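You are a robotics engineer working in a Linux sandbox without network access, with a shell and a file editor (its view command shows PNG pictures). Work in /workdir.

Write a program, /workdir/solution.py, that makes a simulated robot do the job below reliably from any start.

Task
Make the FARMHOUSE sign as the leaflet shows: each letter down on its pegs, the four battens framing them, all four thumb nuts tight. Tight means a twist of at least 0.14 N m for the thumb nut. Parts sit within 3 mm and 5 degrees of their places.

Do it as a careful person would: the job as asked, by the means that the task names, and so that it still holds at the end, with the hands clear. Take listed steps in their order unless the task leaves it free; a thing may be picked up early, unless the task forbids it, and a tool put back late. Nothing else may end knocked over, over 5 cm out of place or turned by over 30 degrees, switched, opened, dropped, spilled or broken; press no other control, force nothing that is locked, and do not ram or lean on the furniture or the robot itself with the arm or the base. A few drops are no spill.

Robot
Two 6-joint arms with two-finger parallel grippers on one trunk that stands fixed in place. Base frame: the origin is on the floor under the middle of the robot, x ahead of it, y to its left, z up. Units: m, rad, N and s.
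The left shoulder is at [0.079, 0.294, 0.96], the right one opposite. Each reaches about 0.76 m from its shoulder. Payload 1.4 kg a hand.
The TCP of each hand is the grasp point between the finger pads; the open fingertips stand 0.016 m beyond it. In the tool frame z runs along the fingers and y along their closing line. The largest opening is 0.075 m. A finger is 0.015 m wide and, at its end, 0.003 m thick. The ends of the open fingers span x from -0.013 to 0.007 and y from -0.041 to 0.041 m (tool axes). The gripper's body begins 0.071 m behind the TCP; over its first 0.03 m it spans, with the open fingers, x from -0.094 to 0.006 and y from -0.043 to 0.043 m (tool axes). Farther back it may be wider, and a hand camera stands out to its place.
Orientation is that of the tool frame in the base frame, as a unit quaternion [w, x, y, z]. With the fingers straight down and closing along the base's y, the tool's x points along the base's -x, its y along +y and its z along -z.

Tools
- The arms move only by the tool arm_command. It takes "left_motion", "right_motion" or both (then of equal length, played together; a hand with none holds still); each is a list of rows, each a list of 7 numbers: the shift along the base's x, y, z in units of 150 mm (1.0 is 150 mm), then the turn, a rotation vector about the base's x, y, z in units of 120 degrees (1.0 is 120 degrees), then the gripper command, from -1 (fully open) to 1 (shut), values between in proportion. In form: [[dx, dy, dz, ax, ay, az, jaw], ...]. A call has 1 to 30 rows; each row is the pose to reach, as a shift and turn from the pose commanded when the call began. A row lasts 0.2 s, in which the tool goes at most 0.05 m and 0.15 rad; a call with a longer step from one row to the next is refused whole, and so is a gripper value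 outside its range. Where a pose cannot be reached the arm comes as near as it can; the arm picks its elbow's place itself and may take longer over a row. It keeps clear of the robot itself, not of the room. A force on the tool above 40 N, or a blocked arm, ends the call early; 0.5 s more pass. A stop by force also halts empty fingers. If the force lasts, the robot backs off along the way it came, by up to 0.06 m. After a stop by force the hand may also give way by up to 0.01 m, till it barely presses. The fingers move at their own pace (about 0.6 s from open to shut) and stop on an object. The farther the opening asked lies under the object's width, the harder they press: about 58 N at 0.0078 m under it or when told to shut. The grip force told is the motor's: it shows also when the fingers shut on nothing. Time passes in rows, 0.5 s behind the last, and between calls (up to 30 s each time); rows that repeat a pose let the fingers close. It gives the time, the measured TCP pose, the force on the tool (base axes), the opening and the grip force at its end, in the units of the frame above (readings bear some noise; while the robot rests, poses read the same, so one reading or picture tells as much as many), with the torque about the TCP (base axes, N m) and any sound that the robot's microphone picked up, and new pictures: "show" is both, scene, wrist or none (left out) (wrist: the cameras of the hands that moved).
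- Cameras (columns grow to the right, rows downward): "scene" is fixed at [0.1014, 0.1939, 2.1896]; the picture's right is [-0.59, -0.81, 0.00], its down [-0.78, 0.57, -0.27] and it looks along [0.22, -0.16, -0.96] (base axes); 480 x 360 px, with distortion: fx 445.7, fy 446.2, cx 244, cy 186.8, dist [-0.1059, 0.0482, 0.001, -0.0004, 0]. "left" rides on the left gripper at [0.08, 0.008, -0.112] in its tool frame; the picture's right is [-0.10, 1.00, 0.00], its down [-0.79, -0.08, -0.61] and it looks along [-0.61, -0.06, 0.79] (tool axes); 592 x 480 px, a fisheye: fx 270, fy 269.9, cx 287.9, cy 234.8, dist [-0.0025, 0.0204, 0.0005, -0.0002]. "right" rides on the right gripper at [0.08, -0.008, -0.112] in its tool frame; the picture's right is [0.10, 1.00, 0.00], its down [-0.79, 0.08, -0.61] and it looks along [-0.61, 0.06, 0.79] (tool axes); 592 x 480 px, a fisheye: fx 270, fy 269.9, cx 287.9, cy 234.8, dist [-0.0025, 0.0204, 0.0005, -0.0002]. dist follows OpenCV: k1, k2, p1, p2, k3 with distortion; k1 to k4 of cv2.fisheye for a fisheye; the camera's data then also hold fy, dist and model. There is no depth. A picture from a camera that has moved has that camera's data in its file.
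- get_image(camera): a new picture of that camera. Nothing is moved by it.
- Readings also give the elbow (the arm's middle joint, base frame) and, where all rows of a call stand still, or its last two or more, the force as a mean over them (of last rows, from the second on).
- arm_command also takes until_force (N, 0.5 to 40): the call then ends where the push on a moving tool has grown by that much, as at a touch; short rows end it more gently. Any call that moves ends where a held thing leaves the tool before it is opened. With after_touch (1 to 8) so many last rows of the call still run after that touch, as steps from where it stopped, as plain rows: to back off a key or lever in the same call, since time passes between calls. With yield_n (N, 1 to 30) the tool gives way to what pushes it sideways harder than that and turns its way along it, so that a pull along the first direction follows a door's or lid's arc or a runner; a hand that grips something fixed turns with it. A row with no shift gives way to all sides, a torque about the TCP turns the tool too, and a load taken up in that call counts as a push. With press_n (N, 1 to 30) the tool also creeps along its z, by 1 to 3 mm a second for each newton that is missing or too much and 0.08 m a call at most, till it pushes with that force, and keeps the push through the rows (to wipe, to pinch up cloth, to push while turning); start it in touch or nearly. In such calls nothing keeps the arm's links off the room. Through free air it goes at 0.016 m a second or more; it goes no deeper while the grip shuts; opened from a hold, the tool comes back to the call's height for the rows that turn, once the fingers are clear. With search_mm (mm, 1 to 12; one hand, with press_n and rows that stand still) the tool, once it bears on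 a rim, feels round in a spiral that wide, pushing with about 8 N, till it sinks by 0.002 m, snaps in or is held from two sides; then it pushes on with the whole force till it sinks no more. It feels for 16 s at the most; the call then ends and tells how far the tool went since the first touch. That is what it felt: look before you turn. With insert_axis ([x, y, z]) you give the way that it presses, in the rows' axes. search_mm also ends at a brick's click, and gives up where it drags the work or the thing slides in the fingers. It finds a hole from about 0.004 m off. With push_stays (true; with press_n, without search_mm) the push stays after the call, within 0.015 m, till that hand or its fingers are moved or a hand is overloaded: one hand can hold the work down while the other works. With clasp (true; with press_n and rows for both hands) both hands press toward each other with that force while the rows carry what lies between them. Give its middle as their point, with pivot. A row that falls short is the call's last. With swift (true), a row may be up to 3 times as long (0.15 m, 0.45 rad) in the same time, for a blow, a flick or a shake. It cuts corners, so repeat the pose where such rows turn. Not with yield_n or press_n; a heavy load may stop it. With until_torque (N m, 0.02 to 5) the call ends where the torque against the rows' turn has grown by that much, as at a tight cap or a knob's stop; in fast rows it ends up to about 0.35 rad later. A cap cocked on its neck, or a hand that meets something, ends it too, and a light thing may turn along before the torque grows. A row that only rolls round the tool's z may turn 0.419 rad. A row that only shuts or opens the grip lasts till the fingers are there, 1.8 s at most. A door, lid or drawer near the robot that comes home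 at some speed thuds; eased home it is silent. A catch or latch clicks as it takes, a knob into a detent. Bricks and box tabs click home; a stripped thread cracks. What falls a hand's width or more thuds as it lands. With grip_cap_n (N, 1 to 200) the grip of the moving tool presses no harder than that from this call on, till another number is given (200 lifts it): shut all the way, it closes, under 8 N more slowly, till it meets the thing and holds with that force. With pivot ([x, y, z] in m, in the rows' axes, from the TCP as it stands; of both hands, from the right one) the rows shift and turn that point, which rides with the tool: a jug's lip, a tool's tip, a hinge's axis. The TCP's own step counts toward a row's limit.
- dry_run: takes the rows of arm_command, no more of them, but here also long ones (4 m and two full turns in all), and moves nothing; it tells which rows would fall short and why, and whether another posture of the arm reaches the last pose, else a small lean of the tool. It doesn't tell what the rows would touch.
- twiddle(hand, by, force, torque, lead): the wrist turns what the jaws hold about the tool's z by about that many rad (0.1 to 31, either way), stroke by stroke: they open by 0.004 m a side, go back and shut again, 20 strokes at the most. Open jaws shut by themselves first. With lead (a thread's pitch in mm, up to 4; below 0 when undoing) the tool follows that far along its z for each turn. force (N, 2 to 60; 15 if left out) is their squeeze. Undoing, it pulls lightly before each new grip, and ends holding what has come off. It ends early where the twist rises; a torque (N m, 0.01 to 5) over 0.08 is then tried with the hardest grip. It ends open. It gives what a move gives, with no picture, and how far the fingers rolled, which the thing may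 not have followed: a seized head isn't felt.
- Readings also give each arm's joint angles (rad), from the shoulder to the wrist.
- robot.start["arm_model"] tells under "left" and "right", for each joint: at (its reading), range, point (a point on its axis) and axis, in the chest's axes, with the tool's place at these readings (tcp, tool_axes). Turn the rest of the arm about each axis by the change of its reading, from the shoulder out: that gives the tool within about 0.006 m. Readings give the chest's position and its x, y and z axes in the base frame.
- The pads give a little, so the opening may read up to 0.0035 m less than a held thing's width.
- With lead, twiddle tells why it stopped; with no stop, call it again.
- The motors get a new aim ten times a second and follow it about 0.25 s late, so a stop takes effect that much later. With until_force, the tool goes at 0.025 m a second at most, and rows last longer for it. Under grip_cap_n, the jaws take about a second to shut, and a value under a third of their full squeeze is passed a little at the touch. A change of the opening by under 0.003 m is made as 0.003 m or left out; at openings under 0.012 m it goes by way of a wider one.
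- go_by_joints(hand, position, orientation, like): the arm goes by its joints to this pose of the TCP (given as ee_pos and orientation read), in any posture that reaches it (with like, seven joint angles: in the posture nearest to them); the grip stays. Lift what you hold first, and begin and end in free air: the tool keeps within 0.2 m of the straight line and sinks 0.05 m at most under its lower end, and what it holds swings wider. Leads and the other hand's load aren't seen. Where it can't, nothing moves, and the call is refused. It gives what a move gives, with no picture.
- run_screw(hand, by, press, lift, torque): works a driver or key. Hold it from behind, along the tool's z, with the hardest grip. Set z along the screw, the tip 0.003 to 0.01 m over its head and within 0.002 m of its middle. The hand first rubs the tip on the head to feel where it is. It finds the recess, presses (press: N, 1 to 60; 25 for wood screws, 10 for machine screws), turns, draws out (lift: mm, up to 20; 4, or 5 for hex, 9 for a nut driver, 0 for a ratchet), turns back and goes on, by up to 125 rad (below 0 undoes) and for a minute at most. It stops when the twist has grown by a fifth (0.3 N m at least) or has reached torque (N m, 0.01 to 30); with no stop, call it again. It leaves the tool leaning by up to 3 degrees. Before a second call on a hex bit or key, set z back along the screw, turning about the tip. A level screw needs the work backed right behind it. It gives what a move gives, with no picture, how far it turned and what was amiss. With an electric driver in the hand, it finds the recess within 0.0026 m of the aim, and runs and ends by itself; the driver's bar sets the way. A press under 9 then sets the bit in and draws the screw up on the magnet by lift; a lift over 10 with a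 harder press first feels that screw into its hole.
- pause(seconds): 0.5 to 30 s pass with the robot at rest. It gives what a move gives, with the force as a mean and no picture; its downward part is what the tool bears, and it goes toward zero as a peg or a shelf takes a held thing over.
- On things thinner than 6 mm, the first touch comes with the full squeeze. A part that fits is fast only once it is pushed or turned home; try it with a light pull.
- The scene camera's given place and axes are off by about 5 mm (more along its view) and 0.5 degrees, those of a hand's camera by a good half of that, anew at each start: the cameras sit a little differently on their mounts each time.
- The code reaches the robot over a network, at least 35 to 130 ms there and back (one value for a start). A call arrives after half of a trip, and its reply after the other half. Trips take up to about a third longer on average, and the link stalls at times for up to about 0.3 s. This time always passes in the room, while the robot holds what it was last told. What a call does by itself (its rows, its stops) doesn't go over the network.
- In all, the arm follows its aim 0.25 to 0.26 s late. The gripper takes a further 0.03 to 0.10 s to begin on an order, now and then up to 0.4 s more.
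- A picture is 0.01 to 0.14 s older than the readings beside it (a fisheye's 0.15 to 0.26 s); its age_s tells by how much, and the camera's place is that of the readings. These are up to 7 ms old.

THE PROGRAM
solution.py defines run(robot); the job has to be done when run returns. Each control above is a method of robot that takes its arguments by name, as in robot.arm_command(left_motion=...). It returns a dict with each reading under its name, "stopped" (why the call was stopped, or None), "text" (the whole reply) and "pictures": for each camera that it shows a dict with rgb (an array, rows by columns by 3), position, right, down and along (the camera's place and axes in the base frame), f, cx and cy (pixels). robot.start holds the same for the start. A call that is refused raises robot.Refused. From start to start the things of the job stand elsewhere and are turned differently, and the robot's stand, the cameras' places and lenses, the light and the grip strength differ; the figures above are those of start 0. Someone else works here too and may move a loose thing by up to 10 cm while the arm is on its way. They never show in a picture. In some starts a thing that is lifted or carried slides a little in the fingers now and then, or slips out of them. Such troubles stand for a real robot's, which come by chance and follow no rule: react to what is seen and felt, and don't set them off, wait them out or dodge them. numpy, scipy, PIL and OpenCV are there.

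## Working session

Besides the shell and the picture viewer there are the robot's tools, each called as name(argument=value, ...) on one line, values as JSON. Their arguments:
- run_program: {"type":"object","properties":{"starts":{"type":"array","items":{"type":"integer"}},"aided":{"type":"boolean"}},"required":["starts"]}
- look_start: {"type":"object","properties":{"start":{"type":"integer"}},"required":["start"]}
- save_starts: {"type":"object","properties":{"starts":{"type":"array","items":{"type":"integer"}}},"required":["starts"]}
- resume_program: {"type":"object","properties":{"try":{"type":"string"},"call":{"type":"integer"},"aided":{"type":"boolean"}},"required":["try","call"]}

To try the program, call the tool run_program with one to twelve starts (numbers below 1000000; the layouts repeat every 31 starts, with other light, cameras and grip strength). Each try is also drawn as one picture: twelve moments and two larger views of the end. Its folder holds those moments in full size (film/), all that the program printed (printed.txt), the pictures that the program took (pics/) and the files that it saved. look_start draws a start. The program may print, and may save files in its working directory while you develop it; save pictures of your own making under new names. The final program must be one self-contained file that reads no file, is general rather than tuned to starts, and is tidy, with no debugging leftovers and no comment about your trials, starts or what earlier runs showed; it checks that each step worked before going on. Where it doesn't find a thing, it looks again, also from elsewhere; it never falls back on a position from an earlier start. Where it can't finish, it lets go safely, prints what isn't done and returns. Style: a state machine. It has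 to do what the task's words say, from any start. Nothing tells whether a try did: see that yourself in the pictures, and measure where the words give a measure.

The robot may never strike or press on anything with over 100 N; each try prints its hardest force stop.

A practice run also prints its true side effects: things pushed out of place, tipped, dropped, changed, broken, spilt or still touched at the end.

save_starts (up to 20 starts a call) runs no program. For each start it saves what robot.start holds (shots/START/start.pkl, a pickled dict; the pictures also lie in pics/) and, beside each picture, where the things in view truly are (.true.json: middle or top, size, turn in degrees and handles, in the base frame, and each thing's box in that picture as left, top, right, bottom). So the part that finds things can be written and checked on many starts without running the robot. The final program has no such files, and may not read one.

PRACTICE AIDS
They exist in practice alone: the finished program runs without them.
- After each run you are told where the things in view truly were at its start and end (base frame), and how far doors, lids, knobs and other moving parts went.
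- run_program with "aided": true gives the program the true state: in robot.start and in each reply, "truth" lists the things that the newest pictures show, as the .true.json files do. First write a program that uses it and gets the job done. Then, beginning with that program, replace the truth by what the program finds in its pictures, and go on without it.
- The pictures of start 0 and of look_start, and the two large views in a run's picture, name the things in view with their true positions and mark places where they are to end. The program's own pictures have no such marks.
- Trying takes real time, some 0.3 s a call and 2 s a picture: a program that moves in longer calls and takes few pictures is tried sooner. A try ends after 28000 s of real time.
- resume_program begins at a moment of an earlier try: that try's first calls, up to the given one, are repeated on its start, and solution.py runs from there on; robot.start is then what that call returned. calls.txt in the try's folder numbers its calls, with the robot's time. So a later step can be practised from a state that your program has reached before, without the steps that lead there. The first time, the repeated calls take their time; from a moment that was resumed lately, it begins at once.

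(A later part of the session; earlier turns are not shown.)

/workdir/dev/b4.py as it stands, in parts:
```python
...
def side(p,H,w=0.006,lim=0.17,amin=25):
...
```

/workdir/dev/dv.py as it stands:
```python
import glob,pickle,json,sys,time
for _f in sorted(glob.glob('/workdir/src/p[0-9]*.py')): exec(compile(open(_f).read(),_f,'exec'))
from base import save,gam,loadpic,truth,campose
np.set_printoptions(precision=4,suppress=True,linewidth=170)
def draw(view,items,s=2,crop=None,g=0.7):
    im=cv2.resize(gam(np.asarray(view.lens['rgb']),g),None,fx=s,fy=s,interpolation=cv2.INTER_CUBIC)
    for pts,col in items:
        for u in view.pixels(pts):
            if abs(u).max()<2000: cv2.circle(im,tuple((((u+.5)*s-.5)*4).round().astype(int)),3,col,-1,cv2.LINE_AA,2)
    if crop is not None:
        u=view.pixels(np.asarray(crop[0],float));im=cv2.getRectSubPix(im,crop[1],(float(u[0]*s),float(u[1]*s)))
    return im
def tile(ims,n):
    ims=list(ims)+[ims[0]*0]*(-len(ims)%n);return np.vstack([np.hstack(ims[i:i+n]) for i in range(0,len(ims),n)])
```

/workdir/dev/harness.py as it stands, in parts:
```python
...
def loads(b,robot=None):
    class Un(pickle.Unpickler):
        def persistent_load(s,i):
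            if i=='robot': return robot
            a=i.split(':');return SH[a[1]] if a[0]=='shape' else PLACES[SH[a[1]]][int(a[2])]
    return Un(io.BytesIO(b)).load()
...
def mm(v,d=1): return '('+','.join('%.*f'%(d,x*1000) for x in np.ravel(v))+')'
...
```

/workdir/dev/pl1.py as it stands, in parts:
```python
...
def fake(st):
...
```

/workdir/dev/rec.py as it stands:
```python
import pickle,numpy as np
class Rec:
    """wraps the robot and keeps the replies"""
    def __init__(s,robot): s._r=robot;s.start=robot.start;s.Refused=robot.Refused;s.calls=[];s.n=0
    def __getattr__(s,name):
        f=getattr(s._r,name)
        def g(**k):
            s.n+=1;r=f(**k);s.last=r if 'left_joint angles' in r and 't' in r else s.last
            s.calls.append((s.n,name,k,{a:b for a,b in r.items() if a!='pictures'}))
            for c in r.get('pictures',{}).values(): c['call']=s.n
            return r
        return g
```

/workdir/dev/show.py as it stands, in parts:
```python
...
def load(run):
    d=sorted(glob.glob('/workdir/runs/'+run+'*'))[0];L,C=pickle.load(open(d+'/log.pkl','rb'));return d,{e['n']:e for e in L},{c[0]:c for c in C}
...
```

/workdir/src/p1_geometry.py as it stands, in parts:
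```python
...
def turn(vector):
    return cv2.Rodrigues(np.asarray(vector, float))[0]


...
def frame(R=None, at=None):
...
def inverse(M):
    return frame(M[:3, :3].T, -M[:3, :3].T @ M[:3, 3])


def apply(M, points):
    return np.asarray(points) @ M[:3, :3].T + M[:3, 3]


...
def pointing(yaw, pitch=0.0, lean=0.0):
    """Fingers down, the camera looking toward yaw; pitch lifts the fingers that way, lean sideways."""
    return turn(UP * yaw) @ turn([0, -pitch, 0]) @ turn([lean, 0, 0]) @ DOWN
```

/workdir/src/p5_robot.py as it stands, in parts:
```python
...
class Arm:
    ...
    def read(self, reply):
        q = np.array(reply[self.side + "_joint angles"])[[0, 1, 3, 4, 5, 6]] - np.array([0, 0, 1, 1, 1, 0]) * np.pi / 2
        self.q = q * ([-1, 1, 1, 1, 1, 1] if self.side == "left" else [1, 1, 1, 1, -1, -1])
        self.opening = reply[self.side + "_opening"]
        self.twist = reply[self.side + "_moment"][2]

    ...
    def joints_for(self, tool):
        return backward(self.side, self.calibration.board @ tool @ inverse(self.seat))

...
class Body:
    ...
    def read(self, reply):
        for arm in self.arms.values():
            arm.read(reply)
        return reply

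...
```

```bash
cd /workdir/dev; cat > lb4.py <<'E'
from show import *
from harness import loads
for run,a,b in [('030_start65',476,506),('030_start74',628,633),('030_start82',574,579),('030_start85',438,443),('030_start71',459,466),('030_start75',434,438),('030_start79',650,657),('030_start67',485,493)]:
    d,L,C=load(run);CK=pickle.load(open(d+'/ck.pkl','rb'));k=max(c for c in CK if c<=a);j=loads(CK[k][3]);print('==',run,CK[k][2])
    for n in range(a,b+1):
        c=C[n];r=c[3]
        if n in CK: print('  ',CK[n][2]);
        if c[1]=='arm_command':
            o=[]
            for s,arm in j.body.arms.items():
                arm.read(r);arm.command=arm.q;T=arm.tool
                tip=apply(T,np.array([[0,r[s+'_opening']/2,.016],[0,-r[s+'_opening']/2,.016]]));tip=tip[np.argsort(tip[:,1])]
                o.append('%s o%.1f tips%s F%s'%(s[0],r[s+'_opening']*1e3,mm(tip[:,1:],0),r[s+'_force']))
            print(n,*o,(r['stopped'] or '')[:40])
        elif n in L and L[n]['fits']:
            e=L[n];f=e['fits'][0][2]
            if f is not None:
                p=inverse(f)@e['tool'];q=apply(f,[p[0,3],0,0]);print(n,'see',e['side'][0],'batten yz',mm(q[1:],0),'roll %.0f'%(np.arcsin(f[1,2])/DEG),'tool-model',mm(e['tool'][:3,3]-e['model'][:3,3],0))
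        if run.endswith('65') and n==481: j=loads(CK[494][3])
E
python3 lb4.py | cut -c1-170 | awk '!/^48[2-9]|^49[0-7]/ || 1' | head -130
```

```text
== 030_start65 approach
476 l o35.8 tips(142,-7,176,4) F[-7.9, 0.6, 1.3] r o35.8 tips(153,8,187,20) F[-13.9, -1.8, 4.9] 
477 l o35.8 tips(142,-6,176,5) F[-9.5, 0.7, 2.0] r o35.8 tips(153,7,186,20) F[-6.0, 0.2, 7.4] 
   grip
478 l o35.8 tips(142,-6,176,5) F[-7.6, 0.8, 1.4] r o35.7 tips(152,7,186,19) F[-3.5, -0.3, 7.8] 
479 l o35.8 tips(141,-10,175,1) F[3.6, -0.5, 8.5] r o35.7 tips(153,7,186,19) F[2.7, 1.8, 11.1] 
   let_go
480 l o21.6 tips(149,-8,169,-1) F[-4.3, 0.5, 10.0] r o0.0 tips(159,7,159,7) F[-1.7, 1.0, 12.5] 
481 l o20.3 tips(150,-4,169,2) F[-0.8, 0.0, 2.8] r o0.0 tips(158,8,158,8) F[-1.3, 1.5, 14.5] 
482 l o30.2 tips(145,-6,173,3) F[0.5, 0.5, 0.3] r o0.0 tips(158,6,158,6) F[-0.2, 0.1, 10.4] 
483 l o30.2 tips(145,-6,173,3) F[0.8, -0.8, 0.3] r o0.0 tips(159,9,159,9) F[2.8, 0.7, 1.4] 
484 l o30.2 tips(145,-6,173,3) F[0.8, 0.1, 1.0] r o9.9 tips(159,10,169,13) F[4.8, 0.8, -0.5] 
485 l o30.2 tips(145,31,174,40) F[0.3, -0.2, -3.2] r o9.9 tips(159,10,169,13) F[5.4, 0.8, 0.0] 
   vet
486 l o30.2 tips(145,31,174,40) F[0.8, -0.2, -2.8] r o9.9 tips(158,46,168,49) F[0.2, 1.0, -3.0] 
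   approach
495 l o30.2 tips(144,28,173,37) F[-1.5, 0.2, 2.5] r o9.9 tips(156,36,166,39) F[0.3, 1.0, 3.8] 
496 l o36.3 tips(141,26,175,38) F[-1.4, 0.4, 2.9] r o36.0 tips(144,32,178,43) F[1.9, 0.5, 2.7] 
497 see l batten yz (160,-3) roll -6 tool-model (-2,0,0)
498 see r batten yz (160,-1) roll -0 tool-model (1,1,1)
499 l o36.3 tips(146,8,179,21) F[10.8, -1.3, -1.2] r o36.0 tips(145,12,179,24) F[12.8, -1.1, -2.7] 
500 see l batten yz (161,-7) roll -9 tool-model (-1,-0,-1)
501 see r batten yz (161,-2) roll -2 tool-model (0,0,0)
502 l o36.3 tips(149,-9,182,6) F[2.5, 0.1, 6.8] r o36.0 tips(146,-8,179,7) F[0.9, -0.8, 3.4] 
503 l o36.3 tips(150,-8,183,6) F[2.4, -0.2, 8.4] r o36.0 tips(147,-8,180,7) F[2.7, -1.2, 3.3] 
   grip
504 l o36.3 tips(149,-10,182,5) F[-0.2, -0.5, 8.8] r o36.0 tips(148,-7,181,7) F[2.4, -1.3, 4.4] 
505 l o36.3 tips(149,-10,182,5) F[1.4, -0.4, 12.2] r o35.8 tips(147,-8,180,7) F[-8.0, -2.2, 5.3] 
   let_go
506 l o25.3 tips(152,-8,175,3) F[-3.6, 0.3, 0.1] r o19.5 tips(153,-7,171,1) F[0.6, 0.3, 1.9] stopped in row 1 (left hand): the force 
== 030_start74 approach
628 l o36.3 tips(151,8,185,21) F[-13.2, 2.8, 4.7] r o36.6 tips(146,5,180,17) F[-11.5, -0.3, 4.9] 
629 l o36.3 tips(151,8,185,21) F[-12.5, 3.2, 4.9] r o36.6 tips(146,5,181,17) F[-3.5, 0.9, 7.7] 
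   grip
630 l o36.3 tips(151,8,186,20) F[1.9, -1.7, 7.1] r o36.3 tips(147,5,181,17) F[-1.2, 1.6, 8.4] 
631 l o36.3 tips(151,6,185,18) F[-1.8, -0.7, 10.9] r o36.3 tips(147,3,181,15) F[0.9, 1.0, 11.7] 
   let_go
632 l o0.0 tips(165,6,165,6) F[-2.5, 0.2, 10.4] r o0.0 tips(159,4,159,4) F[-3.9, 1.2, 10.5] 
633 l o0.0 tips(165,9,165,9) F[-8.3, 2.9, 1.2] r o0.0 tips(159,4,159,4) F[-4.4, 2.0, 10.5] 
== 030_start82 approach
574 l o36.3 tips(144,-10,178,4) F[0.8, 0.5, 3.7] r o36.6 tips(147,9,181,24) F[3.3, 1.4, 8.8] 
575 l o36.3 tips(146,-11,179,4) F[0.5, -1.5, 4.9] r o36.6 tips(147,8,181,23) F[3.1, 3.4, 10.2] 
   grip
576 l o36.3 tips(145,-11,179,3) F[1.1, -1.6, 6.9] r o36.6 tips(148,9,182,24) F[1.9, 2.9, 9.8] 
577 l o36.3 tips(145,-12,178,2) F[0.8, -1.3, 9.9] r o36.3 tips(149,8,182,23) F[-2.4, 2.1, 12.9] 
   let_go
578 l o21.6 tips(149,-9,169,-1) F[-1.2, 1.0, 11.4] r o0.0 tips(162,8,162,8) F[-2.6, 2.1, 10.4] 
579 l o20.4 tips(151,-4,169,4) F[0.6, -0.5, 3.0] r o0.0 tips(161,8,161,8) F[-4.5, 1.5, 11.8] 
== 030_start85 approach
438 l o36.0 tips(84,-8,115,10) F[-9.2, -0.1, 1.6] r o36.0 tips(105,9,136,28) F[-10.1, -2.9, 6.0] 
439 l o36.0 tips(84,-8,115,10) F[-9.1, 0.2, 2.0] r o36.0 tips(104,7,134,26) F[1.5, 1.1, 7.1] 
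   grip
440 l o36.0 tips(85,-7,116,11) F[-7.6, 1.6, 2.9] r o35.7 tips(104,7,134,26) F[-1.4, 0.3, 7.2] 
441 l o36.0 tips(84,-10,115,8) F[-0.1, -0.6, 6.5] r o35.7 tips(104,7,134,26) F[-0.4, 0.2, 9.8] 
   let_go
442 l o21.7 tips(92,-6,111,6) F[-2.3, -1.2, 7.9] r o0.0 tips(110,6,110,6) F[-1.6, 0.9, 10.7] 
443 l o21.5 tips(94,-3,112,8) F[-3.6, 0.6, 2.5] r o0.0 tips(110,6,110,6) F[-1.8, 0.8, 9.8] 
== 030_start71 approach
459 see l batten yz (160,-5) roll -8 tool-model (0,0,0)
460 see r batten yz (157,-0) roll 0 tool-model (0,0,0)
461 l o35.9 tips(146,-7,178,10) F[-5.0, 1.0, 2.3] r o36.1 tips(140,-10,172,7) F[3.2, -0.8, 1.8] 
462 l o35.9 tips(147,-7,179,9) F[1.2, 1.2, 4.5] r o36.1 tips(144,-8,176,10) F[-8.5, -0.5, 2.1] 
   grip
463 l o35.9 tips(147,-8,179,9) F[-5.6, 1.1, 4.1] r o36.1 tips(144,-8,176,10) F[-7.3, -0.3, 1.8] 
464 l o35.7 tips(147,-9,178,8) F[3.1, 1.5, 10.3] r o35.9 tips(142,-10,174,6) F[-7.0, -0.3, 5.6] 
   let_go
465 l o24.3 tips(150,-3,172,9) F[3.3, 0.3, 0.7] r o20.0 tips(148,-2,166,7) F[4.0, 0.5, 4.1] stopped in row 1 (left hand): the force 
466 l o20.1 tips(153,-1,170,8) F[-1.7, 1.1, 4.1] r o19.7 tips(148,-0,166,9) F[3.9, 0.1, 4.4] 
== 030_start75 approach
434 l o35.9 tips(151,24,186,34) F[1.3, -1.3, 2.6] r o35.9 tips(141,9,176,17) F[-14.6, 1.9, 0.6] 
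435 l o35.9 tips(145,18,180,27) F[2.9, -0.9, -2.3] r o35.9 tips(141,9,175,17) F[-13.6, 2.4, 0.9] 
436 see l batten yz (158,0) roll 2 tool-model (-2,-3,1)
   let_go
438 l o35.9 tips(147,63,181,72) F[12.4, -3.8, -2.6] r o35.9 tips(141,10,176,18) F[-12.5, 2.6, 0.5] 
== 030_start79 approach
650 see r batten yz (156,-3) roll 1 tool-model (-0,-1,0)
651 l o36.4 tips(146,-7,180,7) F[1.5, 0.0, 2.5] r o36.4 tips(143,-9,177,5) F[0.8, 0.9, 2.7] 
652 l o36.4 tips(147,-6,180,8) F[12.2, -1.5, -1.2] r o36.4 tips(143,-9,176,4) F[1.3, 0.5, 2.4] 
   grip
653 l o36.4 tips(146,-8,179,6) F[-5.2, 3.4, 2.4] r o36.4 tips(143,-9,176,4) F[1.2, 1.4, 2.9] 
654 l o36.0 tips(145,-9,178,5) F[-6.1, 2.6, 4.9] r o36.4 tips(141,-11,175,3) F[-6.4, -1.0, 5.6] 
655 l o19.2 tips(150,-6,168,1) F[-4.6, 3.0, 6.2] r o19.2 tips(148,-9,165,-2) F[-8.0, -0.7, 6.1] 
   carry
656 l o19.2 tips(146,14,164,21) F[-1.4, 0.6, -4.9] r o19.2 tips(146,15,164,22) F[0.3, -1.1, -4.0] 
657 see l batten yz (152,21) roll -22 tool-model (0,-1,-0)
== 030_start67 approach
485 see l batten yz (157,-4) roll -0 tool-model (0,-1,-0)
486 see r batten yz (158,-5) roll -4 tool-model (0,-0,1)
487 l o36.4 tips(144,-10,177,5) F[2.7, -1.2, 2.2] r o36.4 tips(145,-4,178,12) F[12.8, -1.1, -2.1] 
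   grip
488 l o36.4 tips(145,-10,178,6) F[1.5, -0.2, 5.0] r o36.4 tips(145,-9,178,7) F[-3.0, 0.5, 3.5] 
489 l o36.3 tips(145,-10,178,6) F[3.7, 0.3, 4.8] r o36.3 tips(144,-9,177,7) F[1.3, 0.6, 8.1] 
490 l o20.5 tips(149,-3,168,6) F[1.7, -0.2, 6.7] r o20.9 tips(149,-4,168,5) F[-5.3, -0.8, 11.5] 
   carry
491 l o19.2 tips(148,20,166,28) F[-1.4, 0.9, -4.6] r o19.2 tips(148,19,165,27) F[1.7, 0.3, -4.7] 
492 see l batten yz (158,17) roll -27 tool-model (1,-1,-1)
493 see r batten yz (157,20) roll -21 tool-model (-1,-1,1)
```

```bash
cd /workdir/dev; cat > lb5.py <<'E'
from pl1 import *
from harness import mm
for st in (23,5,9,13,16,8):
    tb,arms,P=fake(st);print(st)
    for a in arms:
        for u in (.265,.245,.225):
            print('  ',a.side[0],u,*['p%d:%.0f'%(p,a.joints_for(frame(pointing((90-90*a.outward)*DEG,p*DEG),(a.outward*u,.057,.019+.02)))[2]/DEG) for p in(-22,-12,0,10,20,30,40)],'| lean3',*['%.0f'%(a.joints_for(frame(turn([3*DEG,0,0])@pointing((90-90*a.outward)*DEG,p*DEG),(a.outward*u,.057,.019+.02)))[2]/DEG) for p in(-12,0,10)])
E
python3 lb5.py; sed -n 85,100p ../src/p2*.py; sed -n '/^class Nut/,$p' ../src/p2*.py | head -110
```

```text
23
   l 0.265 p-22:-76 p-12:-66 p0:-59 p10:-58 p20:-61 p30:-72 p40:-76 | lean3 -50 -46 -45
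   l 0.245 p-22:-71 p-12:-61 p0:-57 p10:-59 p20:-65 p30:-76 p40:-76 | lean3 -47 -45 -45
   l 0.225 p-22:-62 p-12:-57 p0:-57 p10:-61 p20:-76 p30:-76 p40:-76 | lean3 -45 -45 -46
   r 0.265 p-22:-38 p-12:-37 p0:-38 p10:-40 p20:-45 p30:-54 p40:-76 | lean3 -30 -30 -32
   r 0.245 p-22:-37 p-12:-36 p0:-39 p10:-43 p20:-49 p30:-63 p40:-76 | lean3 -29 -31 -34
   r 0.225 p-22:-36 p-12:-36 p0:-40 p10:-45 p20:-55 p30:-76 p40:-76 | lean3 -29 -32 -36
5
   l 0.265 p-22:-59 p-12:-52 p0:-49 p10:-49 p20:-51 p30:-57 p40:-76 | lean3 -42 -39 -39
   l 0.245 p-22:-54 p-12:-50 p0:-48 p10:-50 p20:-54 p30:-64 p40:-76 | lean3 -40 -39 -39
   l 0.225 p-22:-50 p-12:-48 p0:-48 p10:-52 p20:-58 p30:-76 p40:-76 | lean3 -39 -39 -41
   r 0.265 p-22:-39 p-12:-37 p0:-38 p10:-40 p20:-44 p30:-52 p40:-76 | lean3 -30 -30 -32
   r 0.245 p-22:-37 p-12:-37 p0:-38 p10:-42 p20:-48 p30:-59 p40:-76 | lean3 -29 -30 -33
   r 0.225 p-22:-36 p-12:-36 p0:-39 p10:-44 p20:-53 p30:-76 p40:-76 | lean3 -29 -31 -35
9
   l 0.265 p-22:-39 p-12:-38 p0:-39 p10:-42 p20:-48 p30:-59 p40:-76 | lean3 -30 -31 -34
   l 0.245 p-22:-37 p-12:-37 p0:-40 p10:-44 p20:-52 p30:-76 p40:-76 | lean3 -30 -32 -35
   l 0.225 p-22:-36 p-12:-38 p0:-41 p10:-48 p20:-59 p30:-76 p40:-76 | lean3 -30 -33 -38
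   r 0.265 p-22:-48 p-12:-43 p0:-39 p10:-38 p20:-39 p30:-42 p40:-48 | lean3 -35 -31 -30
   r 0.245 p-22:-44 p-12:-40 p0:-38 p10:-39 p20:-41 p30:-45 p40:-54 | lean3 -33 -31 -31
   r 0.225 p-22:-41 p-12:-39 p0:-38 p10:-40 p20:-43 p30:-50 p40:-63 | lean3 -31 -30 -31
13
   l 0.265 p-22:-19 p-12:-24 p0:-32 p10:-42 p20:-61 p30:-76 p40:-76 | lean3 -18 -26 -34
   l 0.245 p-22:-21 p-12:-26 p0:-36 p10:-49 p20:-76 p30:-76 p40:-76 | lean3 -21 -29 -40
   l 0.225 p-22:-23 p-12:-29 p0:-41 p10:-59 p20:-76 p30:-76 p40:-76 | lean3 -24 -34 -47
   r 0.265 p-22:-48 p-12:-36 p0:-26 p10:-19 p20:-14 p30:-11 p40:-9 | lean3 -29 -20 -14
   r 0.245 p-22:-40 p-12:-31 p0:-22 p10:-17 p20:-13 p30:-10 p40:-9 | lean3 -25 -17 -12
   r 0.225 p-22:-34 p-12:-26 p0:-19 p10:-15 p20:-12 p30:-10 p40:-10 | lean3 -21 -14 -10
16
   l 0.265 p-22:-27 p-12:-29 p0:-33 p10:-38 p20:-47 p30:-64 p40:-76 | lean3 -23 -26 -30
   l 0.245 p-22:-27 p-12:-30 p0:-35 p10:-42 p20:-53 p30:-76 p40:-76 | lean3 -23 -28 -33
   l 0.225 p-22:-28 p-12:-31 p0:-37 p10:-46 p20:-63 p30:-76 p40:-76 | lean3 -24 -30 -37
   r 0.265 p-22:-40 p-12:-33 p0:-28 p10:-25 p20:-23 p30:-23 p40:-24 | lean3 -27 -21 -18
   r 0.245 p-22:-35 p-12:-30 p0:-26 p10:-24 p20:-23 p30:-24 p40:-26 | lean3 -24 -20 -18
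   r 0.225 p-22:-32 p-12:-28 p0:-24 p10:-23 p20:-24 p30:-25 p40:-29 | lean3 -22 -18 -17
8
   l 0.265 p-22:-19 p-12:-22 p0:-29 p10:-37 p20:-50 p30:-76 p40:-76 | lean3 -17 -23 -30
   l 0.245 p-22:-20 p-12:-24 p0:-32 p10:-42 p20:-61 p30:-76 p40:-76 | lean3 -19 -26 -34
   l 0.225 p-22:-21 p-12:-27 p0:-36 p10:-49 p20:-76 p30:-76 p40:-76 | lean3 -21 -29 -40
   r 0.265 p-22:-52 p-12:-40 p0:-30 p10:-24 p20:-20 p30:-18 p40:-16 | lean3 -33 -24 -18
   r 0.245 p-22:-44 p-12:-35 p0:-27 p10:-22 p20:-19 p30:-17 p40:-17 | lean3 -28 -21 -17
   r 0.225 p-22:-38 p-12:-31 p0:-24 p10:-21 p20:-19 p30:-18 p40:-18 | lean3 -25 -19 -15
        """The edges for a close look at a part that is known to be there, whatever lies behind it."""
        edges = self.edges(eye)
        return np.c_[edges[:, :6], np.full(len(edges), ANY)]


WORD = "FARMHOUSE"
HOLE = 6.0
LETTER_PITCH, LETTER_HEIGHT = 60.0, 16.0
BATTEN_WIDTH, BATTEN_HEIGHT = 20.0, 18.0
BOARD_LENGTH, BOARD_WIDTH, BOARD_HEIGHT = 600.0, 134.0, 10.0
STUD_X, STUD_Y = 290.0, 57.0
PEG_HEIGHT, PEG_RADIUS = 14.5 * MM, 2.4 * MM
STUD_HEIGHT, STUD_RADIUS = 28.0 * MM, 2.5 * MM
MAT_HEIGHT = 8.0 * MM
MAT_Z = -BOARD_HEIGHT * MM
TABLE_Z = MAT_Z - MAT_HEIGHT
class Nut(Shape):
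    """A thumb nut: two round bodies, the knob and the collar. It can lie at each of the TILTS."""

    # Radius and height as they show: against a bright ground, black looks smaller than it is.
    PROFILE = [(3, -8.4), (6.9, -8.4), (6.9, -3.7), (10.5, -3.7), (10.5, 5), (8.3, 8), (4, 8.5)]
    TILTS = np.array([0, 54, 90, 122, 180]) * DEG
    WIDTH = 21 * MM
    # Between the fingers its outline shows it this much nearer than it is.
    NEARER = 2.2 * MM

    def __init__(self):
        super().__init__("thumb nut", "nut", [arc(0, 0, 11, 0, 360, 16)[:-1]], 18.0, [(0, 0)], [])
        self.rings = [at_height(arc(0, 0, radius, 0, 360, 24)[:-1], z) for radius, z in self.PROFILE]
        self.bodies = [np.vstack(self.rings[3:]), np.vstack(self.rings[1:3])]
        self.rim = np.vstack(self.bodies)[::2] * 1.06 * MM
        self.bore = edges_along(self.rings[0][::-2], LIGHT, 1.0, 0.0)

    def edges(self, eye):
        """The outline against what lies behind, and the bore if that shows."""
        ahead = unit(eye)
        right = unit(np.cross([0.36, 0.48, 0.8] if abs(ahead[2]) < 0.3 else [1, 0, 0], ahead))
        plane = np.array([right, np.cross(ahead, right)])

        def on_plane(points):
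            return np.float32((points - eye) @ plane.T / ((eye - points) @ ahead)[:, None] * norm(eye) / MM)

        hulls = [body[cv2.convexHull(on_plane(body * MM), returnPoints=False)[:, 0]] for body in self.bodies]
        rows = [self.bore] if ahead[2] < -0.5 else []
        for own, other in (hulls, hulls[::-1]):
            edges, cover = edges_along(own, LIGHT, 1.5, 0.0), on_plane(other * MM)
            rows.append(edges[[cv2.pointPolygonTest(cover, at.tolist(), True) < -0.3 for at in on_plane(edges[:, :3])]])
        return np.vstack(rows)


NUT = Nut()


def floor_at(point):
    """The height of the board, the mat or the table under a point."""
    for solid, place, height in ((BOARD, np.eye(4), 0.0), (MAT, MAT_PLACE, MAT_Z)):
        if (np.abs(point[:2] - place[:2, 3]) < solid.outline.max(0) + 3 * MM).all():
            return height
    return TABLE_Z


def lying(shape, R, point, way=UP):
    """The pose, turned by R, in which a part touches its floor, on a line through a point."""
    def at(floor):
        return point + way * (floor - (shape.rim @ R[2]).min() - point[2]) / way[2]

    return frame(R, at(floor_at(at(MAT_Z))))


def resting(shape, pose, eye=None):
    """The pose in which a part lies squarely on its floor, if it nearly does; it keeps its line of sight."""
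    centre, tilt = pose[:3, 3], tilt_of(pose)
    stable = NUT.TILTS[np.abs(NUT.TILTS - tilt).argmin()] if shape is NUT else 0.0
    R = turn(unit(np.cross(UP, pose[:3, 2])) * (stable - tilt)) @ pose[:3, :3]
    rest = lying(shape, R, centre, UP if eye is None else eye - centre)
    return pose if abs(rest[2, 3] - centre[2]) > 13 * MM or (shape is not NUT and tilt > 4 * DEG) else rest


def post_edges(feet, radius, low, high, channel, eye):
    """The two sides of upright round posts, as they show from the eye."""
    rows = []
    for foot in feet:
        toward = unit((eye - foot) * [1, 1, 0])
        across = np.cross(UP, toward)
        for z in np.arange(low, high, 2 * MM):
            for sign in (1, -1):
                rows.append(np.r_[foot + sign * radius * across + z * UP, sign * UP, channel])
    return np.array(rows)


# One finger in the tool's frame, with the jaws shut: the outer edge on the camera's side, and the
# far edge of its pad.
FINGER_BACK = np.array([(6.5, 2.0, 15.6), (6.5, 2.9, 12), (6.5, 4.9, 0), (6.5, 7, -12), (6.5, 12.9, -26),
                        (6.5, 18.2, -38), (6.5, 24, -56)])
FINGER_PAD = np.array([(4.5, 0, 16), (-4.5, 0, 16), (-8.5, 0, 13), (-21.5, 0.4, -0.5), (-35.5, 1.3, -16),
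                       (-52, 2.2, -34)])


def finger_edges(opening):
    rows = []
    for sign in (1, -1):
        for line, way in ((FINGER_BACK[:-1], -sign), (FINGER_PAD[:-1], sign)):
            line = (line + [0, opening / MM / 2, 0]) * [1, sign, 1]
            rows.append(edges_along(line[::way], LIGHT, 1.5, 0.3, closed=False))
    return np.vstack(rows)


def nominal_mount(side):
    """The hand camera in the tool's frame."""
    s = 1 if side == "left" else -1
    u, _, v = np.linalg.svd(np.array([[-0.0985 * s, 0.995, 0], [-0.787, -0.078 * s, -0.612],
                                      [-0.609, -0.060 * s, 0.791]]).T)
    return frame(u @ v, (0.08, 0.008 * s, -0.1113))
```

```bash
cd /workdir; cat > dev/lb6.py <<'E'
import sys,re
run,a,b=sys.argv[1],int(sys.argv[2]),int(sys.argv[3]);n=0;fits=[]
for l in open('/workdir/runs/%s/trace.txt'%run):
    w=l.split()
    if not l.startswith(' ') and len(w)>2 and w[1].isdigit():
        n=int(w[1])
        if a<=n<=b:
            if fits: print('    ',len(fits)//2,'first',*fits[:2],'last',*fits[-2:])
            if w[0] not in('align','retry','grip','carry'): print(w[0],n)
        fits=[]
    elif a<=n<=b:
        if w[0]=='fit': fits.append(' '.join(w[4:]))
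        elif w[0]=='move': print('    ',l.strip())
E
python3 dev/lb6.py 030_start74 527 832 | cut -c1-170;  python3 dev/lb6.py 030_start89 396 490 | cut -c1-170;
```

```text
insert 527
     move 528 (0.8,-1.1,-2.8) F[1.0, -0.1, 9.7] (-0.7,-0.4,-9.1) F[0.7, 0.1, 5.4]
     4 first (-0.3,-3.2,18.8) tilt1.4 (0.2,-0.7,9.7) tilt0.7 last (-0.5,0.5,21.4) tilt2.3 (-0.3,-0.6,9.6) tilt1.3
insert 542
     move 543 (0.6,-1.2,-10.7) F[-2.7, -0.6, 3.7]
seat 543
     move 544 (0.2,-0.1,9.0) F[8.1, -1.5, 5.4] (0.8,-0.6,8.9) F[4.4, -0.6, 9.9]
     move 545 (-0.1,-0.6,-1.2) F[-0.7, -0.7, -3.6] (-1.3,-0.4,-0.7) F[-1.1, -0.2, -3.8]
     move 547 (-0.6,-0.6,7.4) F[0.3, 0.3, 10.6] (-0.1,-0.7,7.7) F[4.2, -0.9, 13.3]
     move 548 (0.2,-0.2,-0.3) F[1.5, -0.5, -2.6] (0.7,-0.8,0.4) F[-1.7, -0.7, -3.2]
     move 550 (-0.9,-0.5,7.1) F[-0.4, 0.7, 10.7] (-1.0,-0.6,8.1) F[-1.5, -1.3, 12.2]
     6 first (-0.3,-0.9,22.4) tilt1.4 (0.0,-2.2,25.0) tilt0.3 last (0.7,-1.8,22.3) tilt2.6 (1.3,-2.0,23.7) tilt1.3
insert 568
     move 569 (-0.0,-1.6,-1.0) F[-1.7, -0.4, 9.0] (0.3,-0.3,-1.5) F[0.1, -0.3, 9.3]
     2 first (0.7,-0.5,26.1) tilt0.2 (1.0,0.7,26.5) tilt0.8 last (-0.2,0.0,22.6) tilt0.5 (0.0,0.8,22.1) tilt0.5
insert 577
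     move 578 (0.7,0.8,-9.9) F[-0.9, -1.7, 5.0] (-0.1,-0.6,-12.3) F[-1.6, 0.1, 2.7]
seat 578
     move 579 (0.1,-0.0,5.5) F[5.1, -0.1, 15.5] (-1.3,0.1,0.1) F[-0.1, -1.7, 10.1]
     move 580 (-0.5,0.6,0.4) F[1.6, -1.8, -3.5]
     move 582 (-0.1,0.2,6.2) F[1.5, 2.4, 12.2]
     move 583 (1.3,-0.1,-0.5) F[1.6, 0.1, -3.4]
     move 585 (-0.7,0.5,6.4) F[3.8, 1.3, 12.4]
     3 first (0.1,-1.5,27.4) tilt0.8 (0.4,-1.2,21.1) tilt0.3 last (-0.5,-2.0,22.0) tilt0.9 (-0.2,-0.6,22.9) tilt1.0
insert 594
     move 595 (0.3,-1.4,-2.8) F[-2.7, -1.0, 9.1] (-1.5,1.0,-9.1) F[2.5, -0.5, 5.5]
recover 598
put_back 598
let_go 601
choose 607
seek 607
choose 612
vet 612
approach 620
     2 first (-1.2,0.8,-1.4) tilt3.9 (0.1,-0.3,5.1) tilt7.2 last (-0.6,-2.5,2.1) tilt0.8 (-1.1,-1.7,-5.5) tilt0.5
recover 632
let_go 632
choose 638
vet 638
approach 646
     0 first  last 
recover 649
let_go 649
choose 651
seek 651
choose 656
vet 656
approach 664
     2 first (0.0,-1.6,0.1) tilt1.5 (1.0,-1.2,2.5) tilt1.8 last (-0.0,1.4,-0.7) tilt3.4 (-1.0,2.9,-4.3) tilt7.3
     1 first (0.9,0.2,1.2) tilt24.3 (1.2,0.9,0.1) tilt23.0 last (0.9,0.2,1.2) tilt24.3 (1.2,0.9,0.1) tilt23.0
     5 first (0.4,-2.9,41.5) tilt0.8 (0.8,-4.6,41.8) tilt0.5 last (-0.7,-1.5,21.7) tilt1.8 (0.1,-1.5,22.1) tilt1.6
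insert 696
     move 697 (0.1,0.5,-0.6) F[6.5, -1.5, 10.3] (-0.2,-0.5,-1.4) F[3.9, -0.4, 10.1]
     3 first (-2.1,-0.8,24.6) tilt2.3 (-0.2,-1.3,23.6) tilt0.3 last (-1.8,0.5,21.4) tilt0.7 (-0.3,-0.4,21.1) tilt1.6
insert 708
     move 709 (1.7,0.4,-10.3) F[2.2, -1.2, 7.3] (0.3,-0.3,-10.2) F[-0.1, -0.8, 5.7]
seat 709
     move 710 (-0.8,0.8,9.3) F[7.3, -0.2, 4.8] (-0.8,0.8,9.4) F[7.2, 1.6, 10.1]
     move 711 (-0.4,-0.7,-1.4) F[0.7, -0.2, -3.4] (2.2,-2.0,-1.5) F[-2.6, 0.8, -3.3]
     move 713 (-0.6,0.4,8.1) F[-1.1, 0.4, 10.8] (-0.7,-0.1,7.9) F[2.6, -0.8, 13.8]
     move 714 (-0.7,-0.3,-0.7) F[2.2, -0.1, -1.8] (-0.1,-0.6,0.0) F[1.9, -0.5, -3.2]
     move 716 (-0.9,-0.5,7.2) F[0.9, 0.9, 11.8] (-0.8,0.4,8.1) F[0.5, 1.7, 12.8]
     2 first (-0.7,-1.3,25.7) tilt2.0 (1.1,-2.2,23.4) tilt0.2 last (-0.3,-2.0,24.2) tilt2.1 (1.2,-2.4,22.6) tilt1.5
insert 722
     move 723 (-1.0,-0.0,-0.9) F[0.6, 0.6, 11.2] (0.1,0.6,-1.0) F[1.6, 0.0, 10.3]
     6 first (-0.3,0.3,25.5) tilt0.1 (1.0,-1.5,25.7) tilt0.2 last (-0.4,0.4,25.3) tilt0.9 (1.0,-0.9,20.5) tilt0.8
insert 743
     move 744 (1.4,-0.3,-9.1) F[0.9, -0.8, 5.1] (0.9,0.2,-10.6) F[0.3, -0.9, 5.8]
seat 744
     move 745 (0.3,-0.0,7.8) F[4.2, -1.1, 15.5] (0.5,0.1,7.3) F[3.4, -1.3, 14.1]
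     move 746 (-0.6,-1.2,-0.7) F[-0.9, -0.2, -2.3] (0.2,-0.3,0.7) F[1.3, 0.6, -3.6]
     move 748 (0.4,-1.0,7.3) F[4.1, 0.8, 13.7] (-0.5,0.2,7.9) F[5.5, -0.3, 13.3]
     move 749 (0.2,-0.9,0.3) F[-3.0, 0.8, -2.8] (-1.1,-0.9,-0.8) F[-0.3, -0.5, -3.6]
     move 751 (-0.5,-0.0,7.4) F[4.4, -1.4, 14.6] (-2.0,0.5,-0.0) F[2.1, 0.3, 11.2]
     6 first (0.1,-1.7,24.9) tilt0.9 (2.1,-2.2,23.4) tilt0.5 last (-1.9,-2.6,22.9) tilt3.2 (-0.4,-1.7,21.1) tilt2.3
insert 769
     move 770 (-0.7,0.5,-0.9) F[5.2, -1.7, 9.8] (-0.7,-0.2,-1.0) F[-0.5, 0.5, 8.3]
     4 first (-1.2,-1.2,28.4) tilt0.3 (1.0,0.5,22.3) tilt0.5 last (0.7,-0.9,23.1) tilt0.2 (2.3,-0.3,22.4) tilt0.7
insert 784
     move 785 (0.4,-1.4,-2.3) F[-3.5, 0.5, 8.6] (-1.0,-0.9,-0.5) F[2.2, -0.6, 10.2]
     7 first (-0.0,-1.0,25.9) tilt0.4 (1.1,-1.3,26.4) tilt0.2 last (-0.8,-0.4,23.5) tilt2.4 (0.4,-0.0,21.0) tilt1.7
insert 808
     move 809 (0.0,-0.3,-9.7) F[-1.4, -0.5, 5.8] (1.0,-0.2,-9.8) F[-0.3, 0.1, 6.0]
seat 809
     move 810 (1.1,-0.4,9.0) F[8.7, -0.4, 5.2] (-0.5,0.4,1.6) F[9.3, 0.2, 2.7]
     move 811 (-1.2,0.4,-1.5) F[3.9, -1.9, -2.6]
     move 813 (-0.4,-0.4,7.7) F[-5.9, 0.9, 10.2]
     move 814 (0.2,-0.0,-0.5) F[1.2, -0.8, -2.9]
     move 816 (-0.2,-1.0,7.3) F[-3.6, -0.4, 12.1]
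     4 first (-1.8,-2.0,27.3) tilt1.6 (0.9,-0.0,24.3) tilt0.5 last (-1.0,-2.2,22.1) tilt1.3 (0.4,-2.3,22.8) tilt0.6
insert 828
     move 829 (0.8,0.9,-0.8) F[1.0, -0.3, 9.2] (-1.4,0.3,-1.4) F[1.5, -0.9, 9.0]
recover 832
put_back 832
approach 396
     2 first (-1.3,5.8,-0.9) tilt1.1 (-1.4,1.1,0.8) tilt1.1 last (-0.1,-0.5,0.2) tilt0.5 (-0.3,-0.5,-0.2) tilt0.6
     1 first (-0.1,0.9,-2.2) tilt9.9 (-0.5,0.4,-1.6) tilt11.2 last (-0.1,0.9,-2.2) tilt9.9 (-0.5,0.4,-1.6) tilt11.2
     7 first (1.2,-2.9,41.0) tilt1.0 (1.7,-0.7,44.2) tilt1.7 last (-3.6,-2.2,23.5) tilt4.4 (0.5,-2.3,21.4) tilt1.9
insert 432
     move 433 (1.3,-0.9,1.7) F[1.1, -0.1, 10.6] (0.3,-0.2,-1.1) F[2.0, 0.7, 9.3]
     3 first (-0.9,-2.1,22.9) tilt0.4 (0.8,-1.6,23.5) tilt0.6 last (-1.3,0.4,23.1) tilt1.2 (-0.3,0.0,21.2) tilt0.3
insert 444
     move 445 (-0.8,0.6,-9.7) F[0.2, -0.8, 6.5] (1.6,0.4,-11.2) F[1.1, -1.5, 3.2]
seat 445
     move 446 (-0.1,0.5,8.0) F[6.2, 1.0, 10.5] (0.7,0.9,-0.3) F[4.3, -1.7, 12.9]
     move 447 (-1.0,0.6,-0.6) F[-2.9, 0.8, -3.7]
     move 449 (-0.0,0.7,7.9) F[0.9, 0.8, 12.9]
     move 450 (-0.6,0.5,-0.5) F[-1.5, 0.0, -3.4]
     move 452 (-0.7,-0.0,7.4) F[-2.0, 0.5, 12.4]
     5 first (-1.6,-2.8,27.5) tilt1.0 (0.2,-2.0,20.6) tilt0.2 last (-1.9,-1.7,24.1) tilt1.2 (-1.0,-2.3,22.6) tilt0.4
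insert 467
     move 468 (0.6,-0.2,-1.0) F[-0.1, -0.1, 8.7] (0.5,-0.6,-1.8) F[0.3, -0.1, 7.3]
     5 first (-1.6,-3.9,23.4) tilt1.7 (-0.6,-3.4,23.1) tilt0.6 last (-0.9,0.1,23.1) tilt2.6 (0.2,0.3,21.1) tilt0.9
insert 485
     move 486 (0.6,-0.6,-11.6) F[0.2, -0.5, 3.0] (0.8,-1.3,-10.9) F[-4.3, 0.2, 4.9]
seat 486
     move 487 (-1.8,0.2,0.7) F[2.7, -0.8, 3.8] (-0.3,0.7,0.4) F[9.5, -2.3, 2.2]
release 487
check 490
```

```bash
cd /workdir/dev; cat > ti1.py <<'E'
from show import *
from harness import loads
run,a,b=sys.argv[1],int(sys.argv[2]),int(sys.argv[3])
d,L,C=load(run);CK=pickle.load(open(d+'/ck.pkl','rb'));k=max(c for c in CK if c<=a);j=loads(CK[k][3])
for n in range(a,b+1):
    if n-1 in CK: j=loads(CK[n-1][3]);print('  ',CK[n-1][2])
    if n not in C: continue
    c=C[n];r=c[3]
    if c[1]=='arm_command':
        o=[]
        for s,arm in j.body.arms.items():
            if s+'_motion' not in c[2]: continue
            arm.read(r);arm.command=arm.q;T=arm.tool;p=apply(T,PAD);st=min(STUDS,key=lambda x:norm(x-p))
            o.append('%s rows%d o%.1f pad%s st%s q5 %.0f tw%.2f F%s'%(s[0],len(c[2][s+'_motion']),r[s+'_opening']*1e3,mm(p-st,0),mm(st[:2],0),arm.q[5]/DEG,arm.twist,r[s+'_force']))
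        print(n,*o,(r['stopped'] or '')[:60],r['text'][r['text'].find('short')-60:r['text'].find('short')+120].replace('\n',' ') if 'short' in r['text'] else '')
    elif n in L: print(n,'see',L[n]['tied'],mm(L[n]['tool'][:3,3]-L[n]['model'][:3,3]))
    else: print(n,c[1])
E
python3 ti1.py 030_start75 760 835 | cut -c1-260
```

```text
760 l rows22 o37.0 pad(-39,5,79) st(-290,-57) q5 -97 tw0.08 F[-6.5, 2.6, 0.8]  
761 l rows6 o37.0 pad(4,0,63) st(-290,-57) q5 -106 tw0.09 F[-0.1, -0.2, 2.8]  
762 l rows3 o37.0 pad(4,0,63) st(-290,-57) q5 -106 tw0.06 F[-0.1, -0.5, 3.0]  
763 see True (0.8,0.8,-0.4)
764 l rows8 o37.0 pad(-1,1,29) st(-290,-57) q5 -106 tw0.08 F[-0.3, -1.6, 2.6]  
765 l rows3 o37.0 pad(-1,0,28) st(-290,-57) q5 -106 tw-0.10 F[-0.5, 0.5, 2.7]  
766 l rows25 o20.7 pad(-1,-2,28) st(-290,-57) q5 -105 tw0.12 F[5.6, -1.5, -0.8]  
767 l rows25 o20.7 pad(-1,-2,28) st(-290,-57) q5 -105 tw0.10 F[6.6, -3.7, 0.5]  
768 l rows25 o21.1 pad(-2,-0,28) st(-290,-57) q5 -104 tw0.19 F[4.3, -1.6, -0.8]  
769 l rows3 o36.9 pad(-1,-1,28) st(-290,-57) q5 -106 tw0.06 F[5.9, -2.5, -3.2]  
770 l rows15 o36.9 pad(-0,2,29) st(-290,-57) q5 -22 tw-0.09 F[-4.4, 0.9, 0.9]  
771 l rows3 o20.1 pad(0,2,29) st(-290,-57) q5 -21 tw-0.15 F[-5.1, 1.5, 2.2]  
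772 l rows2 o20.1 pad(0,2,29) st(-290,-57) q5 -21 tw0.09 F[-6.0, 1.6, 2.7]  
773 l rows2 o20.1 pad(0,2,29) st(-290,-57) q5 -22 tw0.28 F[-6.5, 0.5, 2.6]  
774 l rows2 o20.1 pad(0,2,29) st(-290,-57) q5 -23 tw0.38 F[-3.6, -1.1, 4.2]  
775 l rows2 o20.1 pad(1,2,30) st(-290,-57) q5 -23 tw0.03 F[1.3, -0.9, 1.0]  
776 l rows3 o37.2 pad(2,1,30) st(-290,-57) q5 -23 tw-0.01 F[-0.7, 0.3, -0.5]  
777 l rows6 o37.2 pad(1,2,64) st(-290,-57) q5 -23 tw-0.03 F[-0.1, 0.4, -4.4]  
   tighten
778 l rows16 o37.2 pad(0,5,61) st(-290,57) q5 -88 tw0.07 F[-0.5, -0.4, 1.6]  
779 l rows3 o37.2 pad(0,5,61) st(-290,57) q5 -88 tw0.06 F[-1.9, -0.8, 2.0]  
780 see True (-1.0,-2.8,1.1)
781 l rows7 o37.2 pad(-1,2,26) st(-290,57) q5 -88 tw0.03 F[0.7, -0.4, 3.4]  
782 l rows3 o37.2 pad(-0,0,27) st(-290,57) q5 -88 tw-0.08 F[13.7, -4.7, -0.5]  
783 l rows21 o20.9 pad(3,2,31) st(-290,57) q5 -83 tw0.13 F[-4.7, -0.5, 0.9]  
784 l rows21 o20.7 pad(3,3,31) st(-290,57) q5 -83 tw0.10 F[-10.6, 1.7, 0.9]  
785 l rows21 o20.9 pad(3,3,31) st(-290,57) q5 -83 tw0.07 F[-8.2, 0.3, 1.6]  
786 l rows21 o21.1 pad(3,3,31) st(-290,57) q5 -82 tw0.05 F[-10.5, 2.1, 0.4]  
787 l rows3 o37.0 pad(1,2,27) st(-290,57) q5 -84 tw0.06 F[-7.7, 1.6, 0.4]  
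788 l rows15 o37.0 pad(0,2,27) st(-290,57) q5 -1 tw-0.07 F[10.0, -2.6, -1.9]  
789 l rows3 o20.3 pad(2,1,27) st(-290,57) q5 -1 tw-0.12 F[8.3, -1.9, -0.3]  
790 l rows2 o20.3 pad(2,2,27) st(-290,57) q5 -1 tw0.09 F[7.7, -2.8, 0.7]  
791 l rows2 o20.3 pad(2,1,27) st(-290,57) q5 -2 tw0.21 F[6.7, -2.2, -0.4]  
792 l rows2 o20.3 pad(2,2,28) st(-290,57) q5 -6 tw0.15 F[7.0, -1.4, 0.0]  
793 l rows3 o20.3 pad(1,2,27) st(-290,57) q5 -14 tw0.13 F[4.3, -1.8, -0.2]  
794 l rows3 o20.3 pad(1,2,28) st(-290,57) q5 -27 tw0.15 F[0.0, 0.7, 0.7]  
795 l rows2 o20.3 pad(1,2,27) st(-290,57) q5 -27 tw-0.04 F[-1.2, 0.8, -0.7]  
796 l rows3 o37.4 pad(1,2,27) st(-290,57) q5 -27 tw-0.03 F[-4.4, 1.1, -0.4]  
797 l rows9 o37.4 pad(3,4,29) st(-290,57) q5 -84 tw0.05 F[-10.1, 1.9, 1.2]  
798 l rows21 o20.7 pad(3,3,30) st(-290,57) q5 -83 tw0.09 F[-8.6, 1.1, 0.2]  
799 l rows21 o0.0 pad(15,6,35) st(-290,57) q5 -84 tw0.02 F[-0.7, -0.1, 0.7] stopped in row 21 (left hand): the held thing left the tool; 
   let_go
800 l rows2 o0.0 pad(15,4,36) st(-290,57) q5 -84 tw0.00 F[2.5, -0.6, -0.7]  
801 l rows3 o10.1 pad(16,6,36) st(-290,57) q5 -84 tw-0.03 F[1.8, -0.9, -0.1]  
802 go_by_joints
803 pause
804 l rows5 o10.1 pad(17,8,74) st(-290,57) q5 -84 tw0.00 F[-1.1, -0.5, -3.2]  
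   tighten
805 l rows7 o10.1 pad(-2,5,71) st(-290,57) q5 -84 tw-0.08 F[10.8, -3.7, 0.2]  
806 l rows3 o37.0 pad(0,4,71) st(-290,57) q5 -84 tw0.00 F[2.2, -0.9, 0.2]  
807 see True (-2.5,-1.3,0.5)
808 l rows9 o37.0 pad(2,1,28) st(-290,57) q5 -84 tw0.03 F[2.6, -0.1, 3.2]  
809 l rows3 o37.0 pad(1,2,31) st(-290,57) q5 -84 tw-0.09 F[12.8, -1.9, -1.6]  
810 l rows21 o0.0 pad(14,-2,34) st(-290,57) q5 -84 tw0.00 F[-0.8, 0.3, -0.2] stopped in row 21 (left hand): the held thing left the tool; 
   let_go
811 l rows2 o0.0 pad(13,-2,35) st(-290,57) q5 -84 tw0.01 F[-5.3, 1.4, -0.5]  
812 l rows3 o10.1 pad(15,-3,35) st(-290,57) q5 -84 tw-0.03 F[-0.2, -0.1, -0.1]  
813 go_by_joints
814 pause
815 l rows5 o10.1 pad(16,-2,72) st(-290,57) q5 -84 tw0.00 F[1.7, 0.8, -2.9]  
   tighten
816 l rows7 o10.1 pad(-2,1,66) st(-290,57) q5 -84 tw-0.04 F[11.7, -3.5, 1.6]  
817 l rows3 o37.0 pad(-1,1,66) st(-290,57) q5 -84 tw0.03 F[0.2, -0.2, 0.3]  
818 see True (-0.7,-0.9,0.8)
819 l rows8 o37.0 pad(-0,1,28) st(-290,57) q5 -84 tw0.10 F[0.2, -0.6, 2.8]  
820 l rows3 o37.0 pad(1,1,30) st(-290,57) q5 -84 tw-0.12 F[13.1, -3.2, -1.3]  
821 l rows21 o0.0 pad(13,-3,34) st(-290,57) q5 -84 tw0.00 F[-1.8, 0.9, 0.0] stopped in row 21 (left hand): the held thing left the tool; 
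   let_go
822 l rows2 o0.0 pad(13,-3,34) st(-290,57) q5 -84 tw0.01 F[1.3, 0.1, -1.3]  
823 l rows3 o10.1 pad(13,-3,35) st(-290,57) q5 -84 tw0.01 F[1.6, -0.2, -0.5]  
824 go_by_joints
825 pause
826 l rows5 o10.1 pad(14,-3,72) st(-290,57) q5 -84 tw-0.03 F[0.8, -0.5, -3.1]  
   tighten
827 l rows7 o10.1 pad(-2,-2,59) st(-290,57) q5 -84 tw0.06 F[2.1, -1.2, 3.1]  
828 l rows3 o37.0 pad(-1,-1,59) st(-290,57) q5 -84 tw0.04 F[-5.0, 0.7, 0.9]  
829 see True (-0.2,-0.6,0.8)
830 l rows7 o37.0 pad(0,2,29) st(-290,57) q5 -84 tw-0.06 F[0.3, -1.3, 2.7]  
831 l rows3 o37.0 pad(-1,2,28) st(-290,57) q5 -84 tw0.03 F[12.1, -4.3, -1.2]  
832 l rows21 o0.0 pad(13,-3,34) st(-290,57) q5 -84 tw-0.01 F[-1.9, 0.7, -0.5] stopped in row 21 (left hand): the held thing left the tool; 
   let_go
833 l rows2 o0.0 pad(13,-3,34) st(-290,57) q5 -84 tw0.01 F[-3.4, 1.3, -1.3]  
834 l rows3 o10.1 pad(14,-3,34) st(-290,57) q5 -84 tw-0.02 F[-1.4, -0.7, 0.0]  
835 go_by_joints
```

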